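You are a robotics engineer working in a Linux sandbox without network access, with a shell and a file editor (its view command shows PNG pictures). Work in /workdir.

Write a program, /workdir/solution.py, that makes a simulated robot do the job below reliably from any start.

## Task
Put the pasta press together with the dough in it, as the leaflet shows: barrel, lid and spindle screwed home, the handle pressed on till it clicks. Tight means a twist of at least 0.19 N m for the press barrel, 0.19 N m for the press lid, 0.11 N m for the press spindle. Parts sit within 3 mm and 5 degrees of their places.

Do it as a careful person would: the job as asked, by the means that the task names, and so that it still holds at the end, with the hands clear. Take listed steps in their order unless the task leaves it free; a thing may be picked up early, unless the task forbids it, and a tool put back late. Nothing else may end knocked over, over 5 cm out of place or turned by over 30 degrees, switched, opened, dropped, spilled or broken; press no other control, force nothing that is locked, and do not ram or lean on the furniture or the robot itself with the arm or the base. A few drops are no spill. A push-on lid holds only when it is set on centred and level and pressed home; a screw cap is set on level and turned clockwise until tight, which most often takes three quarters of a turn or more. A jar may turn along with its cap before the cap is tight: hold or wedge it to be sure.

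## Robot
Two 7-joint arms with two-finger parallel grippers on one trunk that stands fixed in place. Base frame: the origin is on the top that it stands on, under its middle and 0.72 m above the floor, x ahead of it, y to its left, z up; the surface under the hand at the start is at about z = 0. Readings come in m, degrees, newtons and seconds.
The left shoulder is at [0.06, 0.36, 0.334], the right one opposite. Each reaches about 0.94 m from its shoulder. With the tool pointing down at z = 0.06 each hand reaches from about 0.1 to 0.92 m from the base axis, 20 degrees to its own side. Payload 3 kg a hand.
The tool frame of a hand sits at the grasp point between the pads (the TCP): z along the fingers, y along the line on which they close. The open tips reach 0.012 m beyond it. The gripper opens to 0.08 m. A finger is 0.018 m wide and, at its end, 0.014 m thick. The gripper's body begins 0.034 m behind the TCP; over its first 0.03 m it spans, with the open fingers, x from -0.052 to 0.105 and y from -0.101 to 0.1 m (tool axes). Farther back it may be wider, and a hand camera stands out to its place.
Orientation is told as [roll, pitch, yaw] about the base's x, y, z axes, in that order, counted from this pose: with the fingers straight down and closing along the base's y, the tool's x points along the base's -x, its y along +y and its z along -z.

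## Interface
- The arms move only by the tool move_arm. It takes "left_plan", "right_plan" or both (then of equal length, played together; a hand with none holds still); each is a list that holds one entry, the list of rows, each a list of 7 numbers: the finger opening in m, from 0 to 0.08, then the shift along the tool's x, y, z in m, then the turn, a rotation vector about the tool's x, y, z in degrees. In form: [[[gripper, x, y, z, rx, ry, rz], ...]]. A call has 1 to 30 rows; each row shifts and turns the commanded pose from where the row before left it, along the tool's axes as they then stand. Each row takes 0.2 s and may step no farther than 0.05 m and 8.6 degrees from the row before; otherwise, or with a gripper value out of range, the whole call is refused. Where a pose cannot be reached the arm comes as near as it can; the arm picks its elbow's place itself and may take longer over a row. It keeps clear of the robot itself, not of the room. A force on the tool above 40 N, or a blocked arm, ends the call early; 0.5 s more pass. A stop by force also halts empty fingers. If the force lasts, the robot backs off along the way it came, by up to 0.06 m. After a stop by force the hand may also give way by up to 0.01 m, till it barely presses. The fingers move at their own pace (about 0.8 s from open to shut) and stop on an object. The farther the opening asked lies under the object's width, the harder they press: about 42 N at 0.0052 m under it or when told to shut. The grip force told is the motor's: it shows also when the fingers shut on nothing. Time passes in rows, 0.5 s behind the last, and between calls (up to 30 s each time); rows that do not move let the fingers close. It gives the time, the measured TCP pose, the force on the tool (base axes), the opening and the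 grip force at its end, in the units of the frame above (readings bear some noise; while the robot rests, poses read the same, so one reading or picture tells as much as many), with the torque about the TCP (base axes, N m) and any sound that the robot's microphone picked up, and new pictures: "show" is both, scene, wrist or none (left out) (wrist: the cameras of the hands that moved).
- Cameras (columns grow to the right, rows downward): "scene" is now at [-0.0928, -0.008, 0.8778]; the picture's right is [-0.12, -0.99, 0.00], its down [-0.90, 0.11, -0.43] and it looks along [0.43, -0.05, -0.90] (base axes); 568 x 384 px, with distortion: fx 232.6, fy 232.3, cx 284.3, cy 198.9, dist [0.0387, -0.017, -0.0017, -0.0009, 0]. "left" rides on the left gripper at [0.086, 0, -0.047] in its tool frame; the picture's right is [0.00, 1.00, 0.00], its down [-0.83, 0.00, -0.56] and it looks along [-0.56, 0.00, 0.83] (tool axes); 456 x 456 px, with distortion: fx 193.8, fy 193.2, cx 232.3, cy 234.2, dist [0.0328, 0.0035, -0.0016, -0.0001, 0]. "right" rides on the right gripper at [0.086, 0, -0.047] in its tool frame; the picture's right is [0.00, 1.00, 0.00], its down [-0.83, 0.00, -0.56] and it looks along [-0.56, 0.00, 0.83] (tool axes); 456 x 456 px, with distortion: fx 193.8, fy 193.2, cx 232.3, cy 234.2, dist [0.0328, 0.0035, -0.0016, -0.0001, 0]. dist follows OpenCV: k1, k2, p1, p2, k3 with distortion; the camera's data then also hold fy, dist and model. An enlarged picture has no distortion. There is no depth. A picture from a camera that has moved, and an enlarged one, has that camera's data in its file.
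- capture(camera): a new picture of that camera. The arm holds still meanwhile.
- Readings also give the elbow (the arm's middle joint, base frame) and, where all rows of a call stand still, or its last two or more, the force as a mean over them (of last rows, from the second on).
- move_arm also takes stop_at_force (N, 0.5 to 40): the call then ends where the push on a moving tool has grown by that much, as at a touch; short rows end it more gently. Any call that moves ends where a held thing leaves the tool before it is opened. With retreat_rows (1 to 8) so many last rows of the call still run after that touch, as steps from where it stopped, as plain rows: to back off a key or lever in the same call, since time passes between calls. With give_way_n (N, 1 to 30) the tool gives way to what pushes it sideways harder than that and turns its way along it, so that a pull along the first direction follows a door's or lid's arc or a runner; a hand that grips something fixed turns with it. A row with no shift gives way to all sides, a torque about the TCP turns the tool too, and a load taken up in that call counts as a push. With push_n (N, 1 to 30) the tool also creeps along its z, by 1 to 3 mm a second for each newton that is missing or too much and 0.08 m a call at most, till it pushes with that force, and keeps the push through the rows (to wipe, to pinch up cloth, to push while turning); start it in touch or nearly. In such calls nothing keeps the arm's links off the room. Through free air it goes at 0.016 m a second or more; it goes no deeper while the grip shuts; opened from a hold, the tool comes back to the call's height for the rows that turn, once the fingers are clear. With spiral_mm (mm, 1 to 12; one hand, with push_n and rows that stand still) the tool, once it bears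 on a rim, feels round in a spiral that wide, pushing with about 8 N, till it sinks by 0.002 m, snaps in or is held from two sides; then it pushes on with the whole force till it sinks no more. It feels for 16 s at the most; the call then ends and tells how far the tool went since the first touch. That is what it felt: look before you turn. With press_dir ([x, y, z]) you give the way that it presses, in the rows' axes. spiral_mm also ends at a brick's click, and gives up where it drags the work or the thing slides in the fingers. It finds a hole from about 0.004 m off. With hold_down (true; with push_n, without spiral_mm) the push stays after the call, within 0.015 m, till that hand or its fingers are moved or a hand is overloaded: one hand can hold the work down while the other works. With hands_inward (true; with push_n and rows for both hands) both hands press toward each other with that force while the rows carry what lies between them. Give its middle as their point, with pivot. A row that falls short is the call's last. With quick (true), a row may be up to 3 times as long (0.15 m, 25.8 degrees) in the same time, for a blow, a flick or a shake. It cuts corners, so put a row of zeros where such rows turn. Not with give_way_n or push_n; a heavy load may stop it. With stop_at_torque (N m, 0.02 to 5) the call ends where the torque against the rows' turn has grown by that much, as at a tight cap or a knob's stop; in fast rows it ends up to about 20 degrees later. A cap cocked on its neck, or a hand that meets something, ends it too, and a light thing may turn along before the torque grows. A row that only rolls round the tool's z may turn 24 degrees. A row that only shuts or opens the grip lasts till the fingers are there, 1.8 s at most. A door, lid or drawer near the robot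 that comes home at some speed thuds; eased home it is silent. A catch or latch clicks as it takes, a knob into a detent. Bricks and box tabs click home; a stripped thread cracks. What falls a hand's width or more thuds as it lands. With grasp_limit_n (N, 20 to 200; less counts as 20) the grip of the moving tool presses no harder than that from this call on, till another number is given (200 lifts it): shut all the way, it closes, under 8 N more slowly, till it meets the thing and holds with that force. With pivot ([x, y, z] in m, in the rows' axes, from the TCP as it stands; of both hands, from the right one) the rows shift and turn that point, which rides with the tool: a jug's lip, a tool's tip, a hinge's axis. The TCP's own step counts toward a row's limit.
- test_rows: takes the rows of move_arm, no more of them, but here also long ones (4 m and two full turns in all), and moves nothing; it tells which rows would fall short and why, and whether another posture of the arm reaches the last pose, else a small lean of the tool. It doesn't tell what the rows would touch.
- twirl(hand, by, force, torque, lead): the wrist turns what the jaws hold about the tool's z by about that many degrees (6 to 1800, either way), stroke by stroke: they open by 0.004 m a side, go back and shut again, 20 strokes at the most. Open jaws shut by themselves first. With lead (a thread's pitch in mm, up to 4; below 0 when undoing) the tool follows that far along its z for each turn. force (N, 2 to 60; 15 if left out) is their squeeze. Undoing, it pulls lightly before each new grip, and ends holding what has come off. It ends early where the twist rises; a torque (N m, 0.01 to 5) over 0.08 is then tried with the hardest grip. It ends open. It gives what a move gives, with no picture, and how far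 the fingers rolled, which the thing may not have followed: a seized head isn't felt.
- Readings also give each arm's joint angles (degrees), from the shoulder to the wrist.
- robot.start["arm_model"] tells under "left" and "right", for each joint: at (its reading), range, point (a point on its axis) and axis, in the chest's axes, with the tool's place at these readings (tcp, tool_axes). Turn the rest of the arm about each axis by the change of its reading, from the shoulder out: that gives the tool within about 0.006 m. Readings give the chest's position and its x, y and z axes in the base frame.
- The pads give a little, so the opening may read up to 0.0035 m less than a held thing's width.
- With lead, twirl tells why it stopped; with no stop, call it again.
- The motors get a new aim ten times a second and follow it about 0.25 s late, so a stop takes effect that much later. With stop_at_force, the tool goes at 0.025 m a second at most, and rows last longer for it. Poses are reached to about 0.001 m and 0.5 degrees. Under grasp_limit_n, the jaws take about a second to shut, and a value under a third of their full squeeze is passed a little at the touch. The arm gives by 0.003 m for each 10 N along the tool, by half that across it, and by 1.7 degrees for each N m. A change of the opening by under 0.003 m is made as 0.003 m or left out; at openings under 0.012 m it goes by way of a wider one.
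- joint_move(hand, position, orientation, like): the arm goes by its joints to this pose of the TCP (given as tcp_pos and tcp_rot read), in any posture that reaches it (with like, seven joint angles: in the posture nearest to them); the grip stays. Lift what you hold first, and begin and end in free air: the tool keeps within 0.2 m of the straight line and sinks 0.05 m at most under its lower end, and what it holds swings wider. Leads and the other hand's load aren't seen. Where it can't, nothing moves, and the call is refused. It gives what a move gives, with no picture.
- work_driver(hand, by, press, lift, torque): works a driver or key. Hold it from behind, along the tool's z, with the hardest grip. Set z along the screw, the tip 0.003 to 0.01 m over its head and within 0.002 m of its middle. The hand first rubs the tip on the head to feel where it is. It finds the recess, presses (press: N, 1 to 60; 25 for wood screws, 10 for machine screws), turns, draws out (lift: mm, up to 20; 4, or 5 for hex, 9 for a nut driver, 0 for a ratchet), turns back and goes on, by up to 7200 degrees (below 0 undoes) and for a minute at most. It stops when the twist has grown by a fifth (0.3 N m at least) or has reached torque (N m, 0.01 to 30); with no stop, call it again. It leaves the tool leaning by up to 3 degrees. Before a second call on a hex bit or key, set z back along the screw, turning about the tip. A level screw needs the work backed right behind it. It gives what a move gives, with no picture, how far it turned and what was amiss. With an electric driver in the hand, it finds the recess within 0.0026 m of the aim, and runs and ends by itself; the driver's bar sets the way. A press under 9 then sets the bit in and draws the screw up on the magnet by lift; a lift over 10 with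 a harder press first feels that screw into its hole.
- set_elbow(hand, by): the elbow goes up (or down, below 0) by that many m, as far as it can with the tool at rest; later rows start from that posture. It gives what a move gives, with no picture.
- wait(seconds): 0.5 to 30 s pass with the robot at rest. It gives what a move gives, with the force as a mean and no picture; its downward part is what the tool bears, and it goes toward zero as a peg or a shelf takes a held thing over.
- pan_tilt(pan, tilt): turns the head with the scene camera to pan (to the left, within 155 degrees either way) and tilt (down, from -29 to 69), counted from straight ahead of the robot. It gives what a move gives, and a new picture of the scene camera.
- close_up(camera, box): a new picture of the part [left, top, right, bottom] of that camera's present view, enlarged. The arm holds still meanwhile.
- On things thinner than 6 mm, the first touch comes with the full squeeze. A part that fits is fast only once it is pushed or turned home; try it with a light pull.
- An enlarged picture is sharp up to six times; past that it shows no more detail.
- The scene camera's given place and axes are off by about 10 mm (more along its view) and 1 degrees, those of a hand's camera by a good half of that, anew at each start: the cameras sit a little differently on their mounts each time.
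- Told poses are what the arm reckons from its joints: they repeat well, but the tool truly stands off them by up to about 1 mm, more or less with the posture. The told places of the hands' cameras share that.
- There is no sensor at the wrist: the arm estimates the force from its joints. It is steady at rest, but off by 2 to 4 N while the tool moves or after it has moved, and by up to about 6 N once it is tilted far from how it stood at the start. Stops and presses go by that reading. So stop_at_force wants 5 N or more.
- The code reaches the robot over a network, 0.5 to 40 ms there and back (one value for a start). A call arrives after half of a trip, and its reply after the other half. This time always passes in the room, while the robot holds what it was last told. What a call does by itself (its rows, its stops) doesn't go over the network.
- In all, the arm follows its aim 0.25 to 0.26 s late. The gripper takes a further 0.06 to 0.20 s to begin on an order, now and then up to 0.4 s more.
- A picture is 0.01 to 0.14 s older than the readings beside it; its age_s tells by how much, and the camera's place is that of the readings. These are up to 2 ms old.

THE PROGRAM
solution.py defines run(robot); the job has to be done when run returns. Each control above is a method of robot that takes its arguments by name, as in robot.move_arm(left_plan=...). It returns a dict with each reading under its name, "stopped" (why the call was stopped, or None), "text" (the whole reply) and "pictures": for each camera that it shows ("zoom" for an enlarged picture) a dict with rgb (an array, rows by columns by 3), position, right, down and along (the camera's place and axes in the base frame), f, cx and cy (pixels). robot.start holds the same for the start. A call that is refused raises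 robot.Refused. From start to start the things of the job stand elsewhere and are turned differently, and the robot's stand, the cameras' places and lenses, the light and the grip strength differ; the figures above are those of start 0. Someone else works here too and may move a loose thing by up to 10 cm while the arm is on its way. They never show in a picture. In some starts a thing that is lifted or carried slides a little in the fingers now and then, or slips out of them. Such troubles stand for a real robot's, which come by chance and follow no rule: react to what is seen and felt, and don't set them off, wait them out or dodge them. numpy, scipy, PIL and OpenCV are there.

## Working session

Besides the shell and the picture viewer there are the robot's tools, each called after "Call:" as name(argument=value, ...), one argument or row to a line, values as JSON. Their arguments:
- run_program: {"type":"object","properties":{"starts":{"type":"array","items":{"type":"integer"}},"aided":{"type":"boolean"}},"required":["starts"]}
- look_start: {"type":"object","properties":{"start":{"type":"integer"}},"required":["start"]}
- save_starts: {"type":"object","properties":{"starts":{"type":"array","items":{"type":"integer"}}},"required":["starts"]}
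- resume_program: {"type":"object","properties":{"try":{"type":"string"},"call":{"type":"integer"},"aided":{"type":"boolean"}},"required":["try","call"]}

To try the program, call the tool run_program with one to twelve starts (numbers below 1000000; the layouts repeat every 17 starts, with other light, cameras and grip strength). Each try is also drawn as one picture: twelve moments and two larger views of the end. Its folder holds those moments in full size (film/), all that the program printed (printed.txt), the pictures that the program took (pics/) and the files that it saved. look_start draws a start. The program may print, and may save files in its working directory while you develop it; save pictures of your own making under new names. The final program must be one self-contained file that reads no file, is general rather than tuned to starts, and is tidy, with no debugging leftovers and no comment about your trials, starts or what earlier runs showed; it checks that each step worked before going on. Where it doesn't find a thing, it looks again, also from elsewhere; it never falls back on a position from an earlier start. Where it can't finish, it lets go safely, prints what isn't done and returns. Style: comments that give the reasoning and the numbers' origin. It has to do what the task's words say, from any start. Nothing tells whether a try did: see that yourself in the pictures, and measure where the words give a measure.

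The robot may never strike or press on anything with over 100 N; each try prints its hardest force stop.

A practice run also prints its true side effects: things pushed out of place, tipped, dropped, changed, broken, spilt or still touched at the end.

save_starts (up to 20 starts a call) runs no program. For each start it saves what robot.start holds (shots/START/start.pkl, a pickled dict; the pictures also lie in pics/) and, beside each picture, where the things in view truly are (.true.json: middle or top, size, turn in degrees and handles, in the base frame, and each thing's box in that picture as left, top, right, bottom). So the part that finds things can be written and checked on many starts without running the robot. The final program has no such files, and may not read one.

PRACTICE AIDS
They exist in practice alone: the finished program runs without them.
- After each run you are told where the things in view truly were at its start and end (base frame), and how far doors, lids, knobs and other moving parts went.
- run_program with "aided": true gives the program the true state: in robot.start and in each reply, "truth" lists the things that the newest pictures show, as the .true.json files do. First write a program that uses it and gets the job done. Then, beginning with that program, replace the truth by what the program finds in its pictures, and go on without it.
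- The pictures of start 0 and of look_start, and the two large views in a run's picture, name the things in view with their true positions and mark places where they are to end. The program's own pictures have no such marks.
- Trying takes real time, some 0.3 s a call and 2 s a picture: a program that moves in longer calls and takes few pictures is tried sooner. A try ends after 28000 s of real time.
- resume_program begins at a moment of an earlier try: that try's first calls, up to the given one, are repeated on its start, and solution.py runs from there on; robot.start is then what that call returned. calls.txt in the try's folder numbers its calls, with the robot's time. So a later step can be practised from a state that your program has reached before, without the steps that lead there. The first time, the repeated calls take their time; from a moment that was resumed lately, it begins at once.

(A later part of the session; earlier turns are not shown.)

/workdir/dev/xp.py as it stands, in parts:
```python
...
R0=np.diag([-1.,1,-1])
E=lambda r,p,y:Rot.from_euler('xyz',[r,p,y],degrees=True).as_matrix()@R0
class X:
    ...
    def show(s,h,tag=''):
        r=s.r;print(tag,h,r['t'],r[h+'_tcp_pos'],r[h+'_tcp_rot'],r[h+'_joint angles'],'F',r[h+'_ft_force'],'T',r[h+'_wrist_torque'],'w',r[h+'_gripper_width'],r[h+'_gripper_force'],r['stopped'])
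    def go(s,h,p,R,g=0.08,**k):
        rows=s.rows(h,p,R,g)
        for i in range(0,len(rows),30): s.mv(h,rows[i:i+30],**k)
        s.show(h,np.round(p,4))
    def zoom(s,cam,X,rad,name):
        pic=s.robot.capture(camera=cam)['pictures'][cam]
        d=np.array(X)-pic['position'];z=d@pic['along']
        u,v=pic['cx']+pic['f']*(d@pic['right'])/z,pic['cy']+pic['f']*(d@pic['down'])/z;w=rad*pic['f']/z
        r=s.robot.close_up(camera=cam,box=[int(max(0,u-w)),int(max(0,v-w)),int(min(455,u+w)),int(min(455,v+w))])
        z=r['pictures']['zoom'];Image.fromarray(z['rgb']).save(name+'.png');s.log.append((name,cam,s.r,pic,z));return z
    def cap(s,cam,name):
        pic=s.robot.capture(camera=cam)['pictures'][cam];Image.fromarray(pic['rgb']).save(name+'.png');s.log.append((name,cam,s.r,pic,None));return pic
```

View /tmp/a.png

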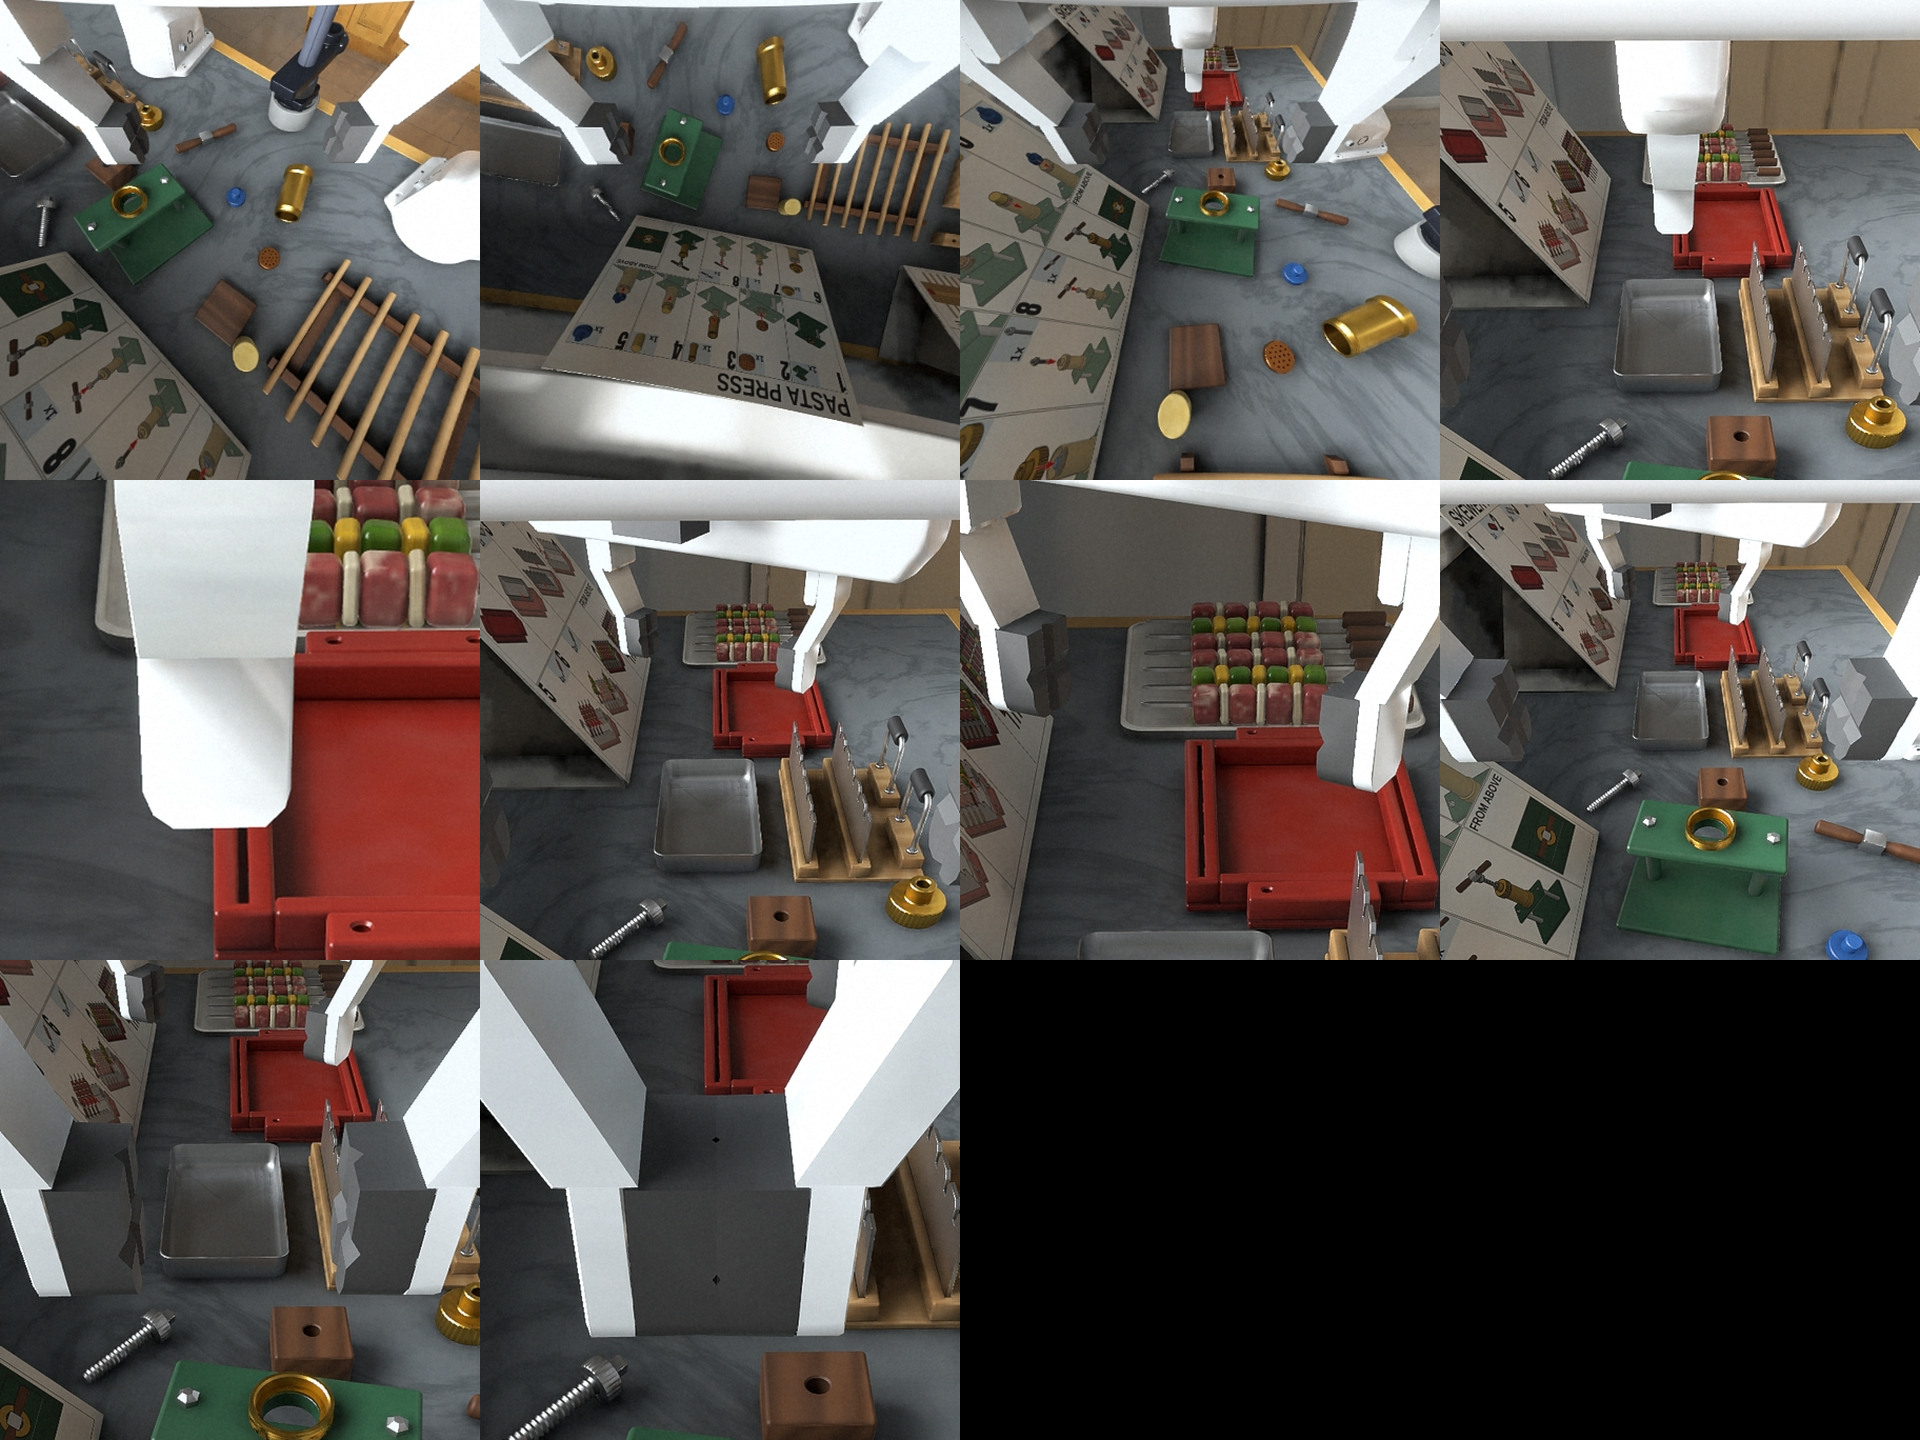

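```bash
cd /workdir; cat > /tmp/t.py <<'E'
import pickle,numpy as np
from scipy.spatial.transform import Rotation as Rot
np.set_printoptions(precision=4,suppress=True,linewidth=200)
for s in range(17):
    d=pickle.load(open(f'shots/{s}/start.pkl','rb'))
    print(s,d['chest position'],d['head pan, tilt'],d['left_tcp_pos'],d['left_tcp_rot'],d['right_tcp_pos'],d['right_tcp_rot'],d['pictures']['scene']['position'],d['pictures']['scene']['f'],d['pictures']['left']['f'],d['pictures']['right']['f'],d['pictures']['left']['rgb'].shape,d['pictures']['scene']['rgb'].shape)
for s in [0,6]:
  d=pickle.load(open(f'shots/{s}/start.pkl','rb'))
  for h in ['left','right']:
    m=d['arm_model'][h];P=np.array(m['point']);A=np.array(m['axis']);tcp=np.array(m['tcp']);ax=np.array(m['tool_axes']).T
    at=np.array(m['at']);zero=np.array([0,0,0,0,0,180,0])
    for i in range(7):
        R=Rot.from_rotvec(A[i]*np.radians(zero[i]-at[i])).as_matrix();c=P[i].copy()
        P[i+1:]=(P[i+1:]-c)@R.T+c;A[i+1:]=A[i+1:]@R.T;tcp=R@(tcp-c)+c;ax=R@ax
    print(h);print(np.hstack([P,A]));print(tcp,ax.T.ravel())
E
python3 /tmp/t.py
```

```text
0 [0.0002, 0.0001, 0.3339] [-6.8, 64.6] [0.4697, 0.2114, 0.3544] [-0.1, -0.1, 0.2] [0.5163, -0.2004, 0.3552] [0.0, 0.0, 0.0] [-0.0928 -0.008   0.8778] 232.6 193.8 193.8 (456, 456, 3) (384, 568, 3)
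1 [0.0, 0.0, 0.3339] [5.3, 63.5] [0.6122, 0.1549, 0.3619] [-0.1, 0.0, 0.1] [0.5957, -0.3013, 0.3073] [0.0, 0.0, 0.0] [-0.091   0.0064  0.8792] 290.7 193.8 193.8 (456, 456, 3) (384, 568, 3)
2 [-0.0, -0.0001, 0.334] [-22.7, 66.3] [0.5224, 0.0375, 0.3454] [0.0, 0.0, 0.0] [0.4452, -0.2775, 0.3897] [-0.1, 0.0, -0.1] [-0.0999 -0.0251  0.8759] 262.5 193.8 193.8 (456, 456, 3) (384, 568, 3)
3 [0.0001, -0.0001, 0.334] [-19.9, 67.9] [0.5198, 0.3374, 0.2995] [0.0, 0.1, 0.0] [0.4944, -0.1486, 0.3742] [0.0, 0.0, 0.0] [-0.1011 -0.0213  0.874 ] 263.1 193.8 193.8 (456, 456, 3) (384, 568, 3)
4 [0.0002, -0.0002, 0.334] [8.0, 66.1] [0.5333, 0.3239, 0.3758] [0.0, 0.0, 0.0] [0.5461, -0.2081, 0.3899] [0.0, 0.0, 0.0] [-0.0952  0.0091  0.8761] 246.2 193.8 193.8 (456, 456, 3) (384, 568, 3)
5 [0.0001, -0.0, 0.334] [-14.7, 66.1] [0.5243, 0.4253, 0.3126] [0.0, 0.0, 0.0] [0.5341, -0.0307, 0.3165] [0.0, -0.1, 0.2] [-0.0968 -0.0166  0.876 ] 247.8 193.8 193.8 (456, 456, 3) (384, 568, 3)
6 [-0.0001, 0.0002, 0.3339] [-61.1, 63.8] [0.5488, -0.0334, 0.3909] [-0.1, 0.0, 0.0] [0.0683, -0.7795, 0.3897] [0.0, 0.0, 0.0] [-0.1268 -0.0603  0.8787] 231.1 193.8 193.8 (456, 456, 3) (384, 568, 3)
7 [-0.0, 0.0, 0.334] [-5.6, 63.5] [0.5857, 0.2287, 0.3691] [0.0, 0.0, 0.0] [0.6281, -0.1833, 0.3477] [0.0, 0.0, 0.0] [-0.0911 -0.0068  0.8791] 295.6 193.8 193.8 (456, 456, 3) (384, 568, 3)
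8 [0.0, -0.0, 0.334] [-1.7, 67.9] [0.6092, -0.0037, 0.3771] [0.0, 0.0, 0.0] [0.4564, -0.4394, 0.3609] [0.0, -0.1, 0.1] [-0.0973 -0.0019  0.8741] 248.8 193.8 193.8 (456, 456, 3) (384, 568, 3)
9 [0.0001, -0.0, 0.3339] [-34.3, 61.3] [0.636, 0.1662, 0.2903] [0.0, 0.0, 0.0] [0.5538, -0.3264, 0.3265] [0.0, -0.1, -0.1] [-0.1002 -0.0408  0.8818] 240.5 193.8 193.8 (456, 456, 3) (384, 568, 3)
10 [-0.0, 0.0, 0.334] [-8.3, 65.9] [0.6622, 0.121, 0.3399] [-0.1, 0.0, 0.2] [0.4969, -0.3191, 0.3442] [-0.1, 0.0, 0.2] [-0.0949 -0.0095  0.8763] 298.8 193.8 193.8 (456, 456, 3) (384, 568, 3)
11 [-0.0001, -0.0001, 0.3338] [13.6, 64.4] [0.5475, 0.3034, 0.3233] [0.0, 0.0, 0.0] [0.6846, -0.1404, 0.3781] [0.0, 0.0, -0.1] [-0.094   0.0159  0.878 ] 266.8 193.8 193.8 (456, 456, 3) (384, 568, 3)
12 [0.0002, -0.0, 0.334] [1.6, 67.6] [0.3981, 0.4841, 0.4] [0.0, 0.0, 0.0] [0.6943, -0.3601, 0.2408] [0.0, 0.0, 0.0] [-0.0968  0.0018  0.8744] 252.0 193.8 193.8 (456, 456, 3) (384, 568, 3)
13 [0.0001, 0.0001, 0.3341] [-0.3, 65.9] [0.517, 0.2493, 0.3163] [0.0, 0.0, 0.0] [0.6028, -0.3031, 0.3808] [0.0, 0.0, 0.1] [-0.0944 -0.0004  0.8762] 277.2 193.8 193.8 (456, 456, 3) (384, 568, 3)
14 [-0.0001, 0.0001, 0.3341] [3.5, 65.2] [0.6155, 0.1871, 0.3907] [0.0, 0.0, -0.1] [0.583, -0.2253, 0.3053] [0.0, -0.1, 0.2] [-0.0933  0.0041  0.8771] 246.4 193.8 193.8 (456, 456, 3) (384, 568, 3)
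15 [0.0, 0.0002, 0.3343] [-13.2, 69.2] [0.6182, 0.2736, 0.3769] [0.0, 0.0, 0.0] [0.526, -0.1741, 0.3676] [-0.1, 0.0, 0.0] [-0.1009 -0.0139  0.8727] 277.3 193.8 193.8 (456, 456, 3) (384, 568, 3)
16 [-0.0002, -0.0001, 0.3339] [-5.1, 65.2] [0.6398, 0.1295, 0.3496] [0.0, 0.0, -0.1] [0.4564, -0.238, 0.3224] [0.0, 0.0, 0.0] [-0.0935 -0.0059  0.8771] 247.2 193.8 193.8 (456, 456, 3) (384, 568, 3)
left
[[ 0.06    0.36    0.      0.      0.     -1.    ]
 [ 0.06    0.36    0.      0.0001  1.      0.    ]
 [ 0.0601  0.36    0.3161 -0.0001  0.     -1.    ]
 [ 0.1425  0.3599  0.3161  0.0001  1.     -0.    ]
 [ 0.06    0.3601  0.7001  0.     -0.     -1.    ]
 [ 0.06    0.3601  0.7001  0.0001  1.     -0.    ]
 [ 0.1481  0.36    0.5932 -0.0001 -0.      1.    ]]
[0.148  0.36   0.4932] [-1.      0.0001  0.      0.0001  1.      0.      0.0001  0.     -1.    ]
right
[[ 0.06   -0.36    0.      0.      0.      1.    ]
 [ 0.06   -0.36    0.     -0.      1.      0.    ]
 [ 0.06   -0.36    0.3161  0.0001 -0.      1.    ]
 [ 0.1425 -0.36    0.316   0.      1.     -0.    ]
 [ 0.06   -0.36    0.7     0.0002  0.      1.    ]
 [ 0.06   -0.36    0.7    -0.0001  1.     -0.    ]
 [ 0.148  -0.36    0.593  -0.0001 -0.     -1.    ]]
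[ 0.148 -0.36   0.493] [-1.     -0.0001  0.0001 -0.0001  1.     -0.     -0.0001 -0.     -1.    ]
left
[[ 0.06    0.36    0.      0.      0.     -1.    ]
 [ 0.06    0.36    0.      0.0001  1.      0.    ]
 [ 0.0599  0.36    0.316   0.0001  0.     -1.    ]
 [ 0.1425  0.36    0.3161  0.0002  1.     -0.    ]
 [ 0.0599  0.36    0.7     0.0002  0.     -1.    ]
 [ 0.0599  0.36    0.7     0.0001  1.     -0.    ]
 [ 0.1479  0.36    0.593  -0.0001  0.      1.    ]]
[0.1479 0.3599 0.493 ] [-1.      0.0002 -0.0001  0.0002  1.     -0.      0.0001 -0.     -1.    ]
right
[[ 0.06   -0.36    0.      0.      0.      1.    ]
 [ 0.06   -0.36    0.     -0.      1.      0.    ]
 [ 0.06   -0.36    0.3161  0.     -0.      1.    ]
 [ 0.1425 -0.36    0.3161 -0.      1.     -0.    ]
 [ 0.06   -0.36    0.7001 -0.     -0.      1.    ]
 [ 0.06   -0.36    0.7001 -0.      1.      0.    ]
 [ 0.1481 -0.36    0.5931  0.0001 -0.     -1.    ]]
[ 0.1481 -0.36    0.4931] [-1.     -0.0002 -0.0001 -0.0002  1.     -0.      0.0001 -0.     -1.    ]
```

```bash
mkdir -p /workdir/dev/src; cd /workdir/dev; cat > src/10_geometry.py <<'E'
import itertools

import cv2
import numpy as np
from scipy import ndimage
from scipy.spatial import cKDTree
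from scipy.spatial.transform import Rotation

# ---------------------------------------------------------------- geometry
# Lengths are in m, angles in degrees; a pose is a 4 x 4 matrix.

MM = 0.001
X, Y, Z = np.eye(3)
TOOL_DOWN = np.diag([-1.0, 1.0, -1.0])  # the tool's axes at roll, pitch, yaw = 0


def unit(v):
    return v / np.maximum(np.linalg.norm(v, axis=-1, keepdims=True), 1e-12)


def turn(axis, degrees):
    """Rotation matrix about an axis; an array of angles gives an array of matrices."""
    angle = np.radians(np.asarray(degrees, float))[..., None, None]
    k = np.cross(np.eye(3), axis)
    return np.eye(3) + np.sin(angle) * k + (1 - np.cos(angle)) * (k @ k)


def pose(position=(0, 0, 0), rotation=np.eye(3)):
    position, rotation = np.asarray(position, float), np.asarray(rotation, float)
    out = np.zeros(np.broadcast_shapes(position.shape[:-1], rotation.shape[:-2]) + (4, 4))
    out[..., :3, :3], out[..., :3, 3], out[..., 3, 3] = rotation, position, 1
    return out


def inverse(frame):
    return np.linalg.inv(frame)


def apply(frame, points):
    return np.asarray(points) @ np.swapaxes(frame[..., :3, :3], -1, -2) + (
        frame[:3, 3] if frame.ndim == 2 else frame[..., None, :3, 3])


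def shifted(frame, by):
    """The pose moved by a vector in base axes."""
    return pose(by) @ frame


def nudge(six):
    """Small motion from a shift (m) and a rotation vector (radians)."""
    return pose(six[:3], Rotation.from_rotvec(six[3:6]).as_matrix())


def angle_between(a, b):
    return np.degrees(np.arccos(np.clip(unit(a) @ unit(b), -1, 1)))


def gap(a, b):
    """Distance and angle between two poses."""
    spin = Rotation.from_matrix(a[:3, :3].T @ b[:3, :3]).magnitude()
    return np.linalg.norm(a[:3, 3] - b[:3, 3]), np.degrees(spin)


def aligning(a, b):
    """The smallest rotation that takes direction a to direction b."""
    axis = np.cross(a, b)
    if np.linalg.norm(axis) < 1e-9:
        axis = np.cross(a, X if abs(a[0]) < 0.9 else Y)
    return turn(unit(axis), angle_between(a, b))


def between(a, b, count):
    """Poses along the straight way from a to b, both included."""
    share = np.linspace(0, 1, count)[:, None]
    spin = Rotation.from_matrix(a[:3, :3].T @ b[:3, :3]).as_rotvec()
    return pose(a[:3, 3] + share * (b[:3, 3] - a[:3, 3]),
                a[:3, :3] @ Rotation.from_rotvec(share * spin).as_matrix())


def grid(*axes):
    return np.stack(np.meshgrid(*axes, indexing="ij"), -1).reshape(-1, len(axes))


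E
cat > src/20_kinematics.py <<'E'
# -------------------------------------------------------------- kinematics
# The chain is robot.start["arm_model"] wound back to a straight, upright arm
# (joint 6 reads 180 there), in m from the shoulder. The left arm's roll joints
# count the other way round.

SHOULDER = {"left": np.array([0.06, 0.36, 0.334]), "right": np.array([0.06, -0.36, 0.334])}
SENSE = {"left": np.array([-1, 1, -1, 1, -1, 1, -1]), "right": np.ones(7)}
STRAIGHT = np.array([0, 0, 0, 0, 0, 180, 0])
JOINT_LOW = np.array([-164, -99, -164, 6, -164, -33, -209])
JOINT_HIGH = np.array([164, 99, 164, 174, 164, 179, 119])
ELBOW, WRIST, TCP = np.array([[0.0825, 0, 0.316], [0, 0, 0.7], [0.088, 0, 0.493]])
JOINT_AXES = (Z, Y, Z, Y, Z, Y, -Z)
JOINT_POINTS = (np.zeros(3),) * 3 + (ELBOW, WRIST, WRIST, TCP)


def link_frames(side, joints):
    """Frames of the base and the seven links for rows of joint readings: (8, n, 4, 4)."""
    angles = (np.atleast_2d(joints) - STRAIGHT) * SENSE[side]
    frames = [pose(np.tile(SHOULDER[side], (len(angles), 1)))]
    for axis, point, angle in zip(JOINT_AXES, JOINT_POINTS, angles.T):
        rotation = turn(axis, angle)
        frames.append(frames[-1] @ pose(point - rotation @ point, rotation))
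    return np.array(frames)


def tool_poses(side, joints):
    return link_frames(side, joints)[7] @ pose(TCP, TOOL_DOWN)


def postures(side, tools, roll):
    """Inverse kinematics in closed form. The seventh joint's reading (roll, one for each
    tool pose) settles the arm's spare freedom; two wrist and two shoulder branches remain.
    Gives (n, 4, 7) readings, NaN where a branch does not exist or passes a joint's range."""
    def times(matrices, vectors):
        return np.einsum("...ij,...j->...i", matrices, vectors)

    def bearing(v):
        return np.degrees(np.arctan2(v[..., 0], v[..., 2]))

    def arccos(c):
        return np.degrees(np.arccos(np.where(np.abs(c) <= 1, c, np.nan)))

    def heading(v):
        return np.degrees(np.arctan2(v[..., 1], v[..., 0]))

    q7 = roll * SENSE[side][6]
    link6 = tools[:, :3, :3] @ TOOL_DOWN @ turn(Z, q7)
    wrist = tools[:, :3, 3] - SHOULDER[side] + link6 @ (WRIST - TCP)
    forearm = WRIST - ELBOW
    a, b = np.linalg.norm(ELBOW), np.linalg.norm(forearm)
    q4 = bearing(ELBOW) - bearing(forearm) + arccos(((wrist ** 2).sum(1) - a * a - b * b) / (2 * a * b))
    in_link4 = turn(Y, -q4) @ ELBOW + forearm
    in_link6 = times(np.swapaxes(link6, 1, 2), wrist)
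    spread = arccos(in_link4[:, 2] / np.hypot(in_link6[:, 0], in_link6[:, 2]))
    branches = []
    for q6 in (spread - bearing(in_link6), -spread - bearing(in_link6)):
        q5 = heading(in_link4) - heading(times(turn(Y, q6), in_link6))
        link3 = link6 @ turn(Y, -q6) @ turn(Z, -q5) @ turn(Y, -q4)
        q1, q2 = heading(link3[:, :, 2]), arccos(link3[:, 2, 2] * (1 - 1e-12))
        q3 = 180 - heading(link3[:, 2, :])
        branches += [[q1, q2, q3, q4, q5, q6, q7], [q1 + 180, -q2, q3 + 180, q4, q5, q6, q7]]
    joints = np.transpose(branches, (2, 0, 1)) * SENSE[side] + STRAIGHT
    joints = (joints - JOINT_LOW) % 360 + JOINT_LOW
    joints[~(joints <= JOINT_HIGH).all(-1)] = np.nan
    return joints


def joint_room(joints):
    """Degrees left to the nearest end of a joint's range."""
    return np.minimum(joints - JOINT_LOW, JOINT_HIGH - joints).min(-1)


E
cat > /tmp/t.py <<'E'
exec(open('src/10_geometry.py').read()+open('src/20_kinematics.py').read())
import pickle,time
np.set_printoptions(precision=4,suppress=True,linewidth=200)
print(turn(Z,90)@X)
for s in [0,6,12]:
  d=pickle.load(open(f'../shots/{s}/start.pkl','rb'))
  for h in ['left','right']:
    q=np.array(d[h+'_joint angles']);T=tool_poses(h,q)
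    print(T[0,:3,3]-d[h+'_tcp_pos'],q);print(postures(h,T,q[6:7])[0])
t=time.time();postures(h,np.repeat(T,10000,0),np.linspace(-200,119,10000));print(time.time()-t)
E
python3 /tmp/t.py
```

```text
[0. 1. 0.]
[0.0001 0.     0.    ] [  9.6 -20.7   9.5 136.9   3.8  63.5  17. ]
[[  nan   nan   nan   nan   nan   nan   nan]
 [  nan   nan   nan   nan   nan   nan   nan]
 [  nan   nan   nan   nan   nan   nan   nan]
 [  9.6 -20.7   9.5 136.9   3.8  63.5  17. ]]
[0.0003 0.0005 0.0002] [ 13.6 -12.    5.4 128.5   1.3  63.4  18.3]
[[  nan   nan   nan   nan   nan   nan   nan]
 [  nan   nan   nan   nan   nan   nan   nan]
 [  nan   nan   nan   nan   nan   nan   nan]
 [ 13.6 -12.    5.4 128.5   1.3  63.4  18.3]]
[0.0004 0.0001 0.0002] [32.7 12.3  6.8 93.9 -1.5 73.8 39.8]
[[ nan  nan  nan  nan  nan  nan  nan]
 [ nan  nan  nan  nan  nan  nan  nan]
 [32.7 12.3  6.8 93.9 -1.5 73.8 39.8]
 [ nan  nan  nan  nan  nan  nan  nan]]
[ 0.0001 -0.0002 -0.0003] [-87.7 -24.6  -1.  135.4  -0.5  69.2 -88.4]
[[  nan   nan   nan   nan   nan   nan   nan]
 [  nan   nan   nan   nan   nan   nan   nan]
 [  nan   nan   nan   nan   nan   nan   nan]
 [-87.7 -24.6  -1.  135.4  -0.5  69.2 -88.4]]
[-0.     -0.0001  0.0001] [-17.5 -36.1  -2.2 142.7  -1.3  73.4 -18.9]
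[[  nan   nan   nan   nan   nan   nan   nan]
 [  nan   nan   nan   nan   nan   nan   nan]
 [  nan   nan   nan   nan   nan   nan   nan]
 [-17.5 -36.1  -2.2 142.7  -1.3  73.4 -18.9]]
[ 0.0001  0.0001 -0.0003] [  0.   20.    0.  105.4   0.   54.6   0. ]
[[  nan   nan   nan   nan   nan   nan   nan]
 [  nan   nan   nan   nan   nan   nan   nan]
 [  0.   20.    0.  105.4   0.   54.6   0. ]
 [  nan   nan   nan   nan   nan   nan   nan]]
0.025431394577026367
```

```bash
cd /workdir; cat dev/xp.py > solution.py; cat >> solution.py <<'E'
def run(robot):
    x=X(robot)
    x.go('left',[0.42,0.16,0.36],E(0,0,-90))
    x.go('left',[0.42,0.16,0.36],E(-45,0,0)@R0@E(0,0,-90))
    for i,yaw in enumerate([0,90,140,-90]):
        x.go('right',[0.42,-0.16,0.25],E(0,0,yaw))
        x.zoom('left',[0.42,-0.16,0.36],0.19,'hand%d'%i)
    x.go('right',[0.5,-0.3,0.35],E(0,0,0))
    x.go('left',[0.42,0.16,0.36],E(0,0,-90))
    x.go('left',[0.35,0.15,0.3],E(0,20,-150))
    x.zoom('left',[0,0,0.1],0.17,'pole0')
    x.zoom('left',[0.06,-0.36,0.15],0.25,'base0')
    x.go('left',[0.35,0.15,0.35],E(0,0,0))
    x.go('right',[0.25,-0.1,0.3],E(0,0,0))
    x.go('right',[0.25,-0.1,0.3],E(0,20,130))
    x.zoom('right',[0,0,0.1],0.15,'pole1')
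    x.zoom('right',[0.06,0.36,0.15],0.25,'base1')
    x.cap('scene','scene0')
    pickle.dump(x.log,open('log.pkl','wb'))
E
```

```text
(no output)
```

Call:
run_program(
  starts=[0],
  aided=true,
)

```text
start 0: the program ran to its end; ended at 30 s after 29 calls; force stops 0; side effects: none; picture: runs/005_start0/film.png
truly, at the start (base frame, m): pasta press stand middle [0.389, -0.037, 0.055], turned -11.0 degrees; bronze pasta die middle [0.307, 0.162, 0.008], turned 10.0 degrees; pasta dough middle [0.444, 0.216, 0.025], turned -94.0 degrees; press piston middle [0.247, 0.04, 0.013], turned 76.0 degrees; press barrel middle [0.184, 0.125, 0.026], turned 20.0 degrees; press lid middle [0.218, -0.228, 0.017], turned 100.0 degrees; press spindle middle [0.505, -0.192, 0.011], turned 117.0 degrees; press handle middle [0.179, -0.098, 0.01], turned 156.0 degrees; pasta press leaflet middle [0.643, 0.084, 0.118], turned -92.0 degrees; dough board middle [0.42, 0.16, 0.005], turned -86.0 degrees; drying rod middle [0.345, 0.269, 0.017], turned -90.0 degrees; drying rod middle [0.35, 0.309, 0.017], turned -90.0 degrees; spindle holder middle [0.36, -0.18, 0.018], turned -90.0 degrees; drying rod middle [0.348, 0.349, 0.017], turned -90.0 degrees; drying rod middle [0.355, 0.389, 0.017], turned -90.0 degrees; rod rest middle [0.35, 0.388, 0.01], turned -90.0 degrees
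truly, at the end (base frame, m): pasta press stand middle [0.389, -0.037, 0.055], turned -11.0 degrees; bronze pasta die middle [0.307, 0.162, 0.008], turned 10.0 degrees; pasta dough middle [0.444, 0.216, 0.025], turned -94.0 degrees; press piston middle [0.247, 0.04, 0.013], turned 76.0 degrees; press barrel middle [0.184, 0.125, 0.026], turned 20.0 degrees; press lid middle [0.218, -0.228, 0.017], turned 100.0 degrees; press spindle middle [0.505, -0.192, 0.011], turned 117.0 degrees; press handle middle [0.179, -0.098, 0.01], turned 156.0 degrees; spindle holder middle [0.36, -0.18, 0.018], turned -90.0 degrees; rack handle middle [0.209, -0.33, 0.045], turned 0.0 degrees; dough board middle [0.42, 0.16, 0.005], turned -86.0 degrees; drying rod middle [0.345, 0.269, 0.017], turned -90.0 degrees; drying rod middle [0.35, 0.309, 0.017], turned -90.0 degrees; drying rod middle [0.348, 0.349, 0.017], turned -90.0 degrees; notched rail middle [0.267, -0.39, 0.036], turned -90.0 degrees; notched rail middle [0.322, -0.39, 0.036], turned -90.0 degrees
[0.42 0.16 0.36] left 2.9 [0.4191, 0.1592, 0.3599] [0.0, 0.1, -90.3] [27.3, -25.1, 1.7, 140.2, 0.7, 64.9, -61.7] F [-1.2, 2.1, -1.4] T [-0.07, 0.07, 0.06] w 0.08 0.1 None
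[0.42 0.16 0.36] left 4.6 [0.4203, 0.1614, 0.3604] [0.4, -45.1, -90.0] [39.4, -33.8, -22.6, 153.1, 40.6, 49.6, -95.8] F [-1.0, 0.0, -3.1] T [-0.22, -0.09, -0.05] w 0.08 0.0 None
[ 0.42 -0.16  0.25] right 5.9 [0.4198, -0.1603, 0.2498] [0.0, -0.1, -0.1] [18.0, -17.2, 11.2, 150.2, 4.4, 46.7, 25.7] F [-0.1, -0.5, 1.0] T [0.14, -0.09, 0.15] w 0.08 0.1 None
[ 0.42 -0.16  0.25] right 8.9 [0.42, -0.1603, 0.2497] [0.1, 0.0, 90.4] [29.8, -16.7, -0.8, 150.0, -0.3, 46.8, -61.1] F [0.0, 0.4, 2.7] T [0.01, -0.19, 0.11] w 0.08 0.1 None
[ 0.42 -0.16  0.25] right 11.0 [0.4198, -0.1599, 0.2494] [0.1, 0.0, 139.8] [36.2, -16.8, -7.2, 150.1, -2.9, 46.7, -108.5] F [0.0, -1.5, 2.4] T [0.09, -0.13, 0.2] w 0.08 0.1 None
[ 0.42 -0.16  0.25] right 15.0 [0.4201, -0.1603, 0.2496] [0.2, 0.2, -89.7] [96.1, -40.1, -66.0, 147.3, -43.0, 59.6, -209.0] F [0.2, 1.3, 2.2] T [-0.11, -0.04, 0.13] w 0.08 0.0 None
[ 0.5  -0.3   0.35] right 16.4 [0.436, -0.188, 0.2711] [0.1, -0.1, -71.8] [118.3, -98.9, -66.3, 140.5, -77.1, 111.9, -208.7] F [0.8, 0.0, 1.5] T [-0.03, 0.02, 0.1] w 0.08 0.0 None
[0.42 0.16 0.36] left 18.1 [0.4206, 0.1596, 0.3604] [-0.1, -0.2, -90.1] [27.2, -24.9, 1.7, 139.9, 1.0, 65.0, -61.8] F [-1.1, 0.0, -3.4] T [0.14, -0.14, 0.04] w 0.08 0.0 None
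[0.35 0.15 0.3 ] left 20.3 [0.3493, 0.1503, 0.2999] [-0.1, 19.9, -150.3] [37.2, -35.7, 6.0, 159.7, -19.9, 51.4, -96.1] F [-1.0, 1.1, -0.8] T [0.12, -0.15, -0.19] w 0.08 0.0 None
[0.35 0.15 0.35] left 24.8 [0.3504, 0.1499, 0.3496] [-0.1, -0.1, 0.6] [11.5, -37.7, 21.7, 149.1, 14.2, 67.2, 24.0] F [-0.9, 2.4, -2.5] T [-0.15, -0.19, -0.14] w 0.08 0.0 None
[ 0.25 -0.1   0.3 ] right 25.5 [0.4319, -0.1856, 0.2724] [0.0, -0.2, -71.3] [118.5, -98.6, -66.1, 140.9, -76.6, 111.8, -208.6] F [-0.2, -0.7, 2.0] T [0.07, -0.22, 0.07] w 0.08 0.0 None
[ 0.25 -0.1   0.3 ] right 30.0 [0.2493, -0.1006, 0.2999] [0.0, 20.0, 130.1] [112.4, -47.3, -43.1, 153.0, -44.5, 85.2, -34.4] F [-0.8, 1.7, 2.9] T [-0.12, -0.07, 0.04] w 0.08 0.2 None
```

```bash
cd /workdir/dev; cat > /tmp/t.py <<'E'
exec(open('src/10_geometry.py').read()+open('src/20_kinematics.py').read())
import pickle
from PIL import Image
log=pickle.load(open('../runs/005_start0/log.pkl','rb'))
def proj(pic,X):
    d=X-pic['position'];z=d@pic['along'];return np.stack([pic['cx']+pic['f']*(d@pic['right'])/z,pic['cy']+pic['f']*(d@pic['down'])/z],-1),z
ims=[]
for name,cam,r,pic,z in log:
    if z is None: continue
    im=cv2.resize(z['rgb'],None,fx=1.4,fy=1.4,interpolation=cv2.INTER_CUBIC)
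    def line(a,b,c):
        (u,v),_=proj(z,np.array([a,b],float));cv2.line(im,tuple(((u+.5)*1.4).astype(int).tolist()),tuple(((v+.5)*1.4).astype(int).tolist()),c,1)
    def box(T,lo,hi,c):
        P=apply(T,grid(*zip(lo,hi)))
        for i in range(8):
            for b in (1,2,4):
                if not i&b: line(P[i],P[i|b],c)
    if name.startswith('hand'):
        T=tool_poses('right',np.array(r['right_joint angles']))[0]
        box(T,(-.032,-.104,-.126),(.032,.104,-.034),(255,0,0))
        box(T,(.06,-.022,-.08),(.105,.022,-.034),(0,255,0))
    if name.startswith('pole'):
        for zz in [0,.05,.1,.15,.2]:
            box(np.eye(4),(-.05,-.05,zz),(.05,.05,zz),(255,0,0))
    if name.startswith('base'):
        box(pose([.06,-.36 if name=='base0' else .36,0]),(-.154,-.095,0),(.072,.095,.14),(255,0,0))
    ims.append(im[::-1,::-1])
ims.append(ims[0]*0)
Image.fromarray(np.vstack([np.hstack(ims[i:i+3]) for i in (0,3,6)])).save('/tmp/a.png')
E
python3 /tmp/t.py
```

```text
(no output)
```

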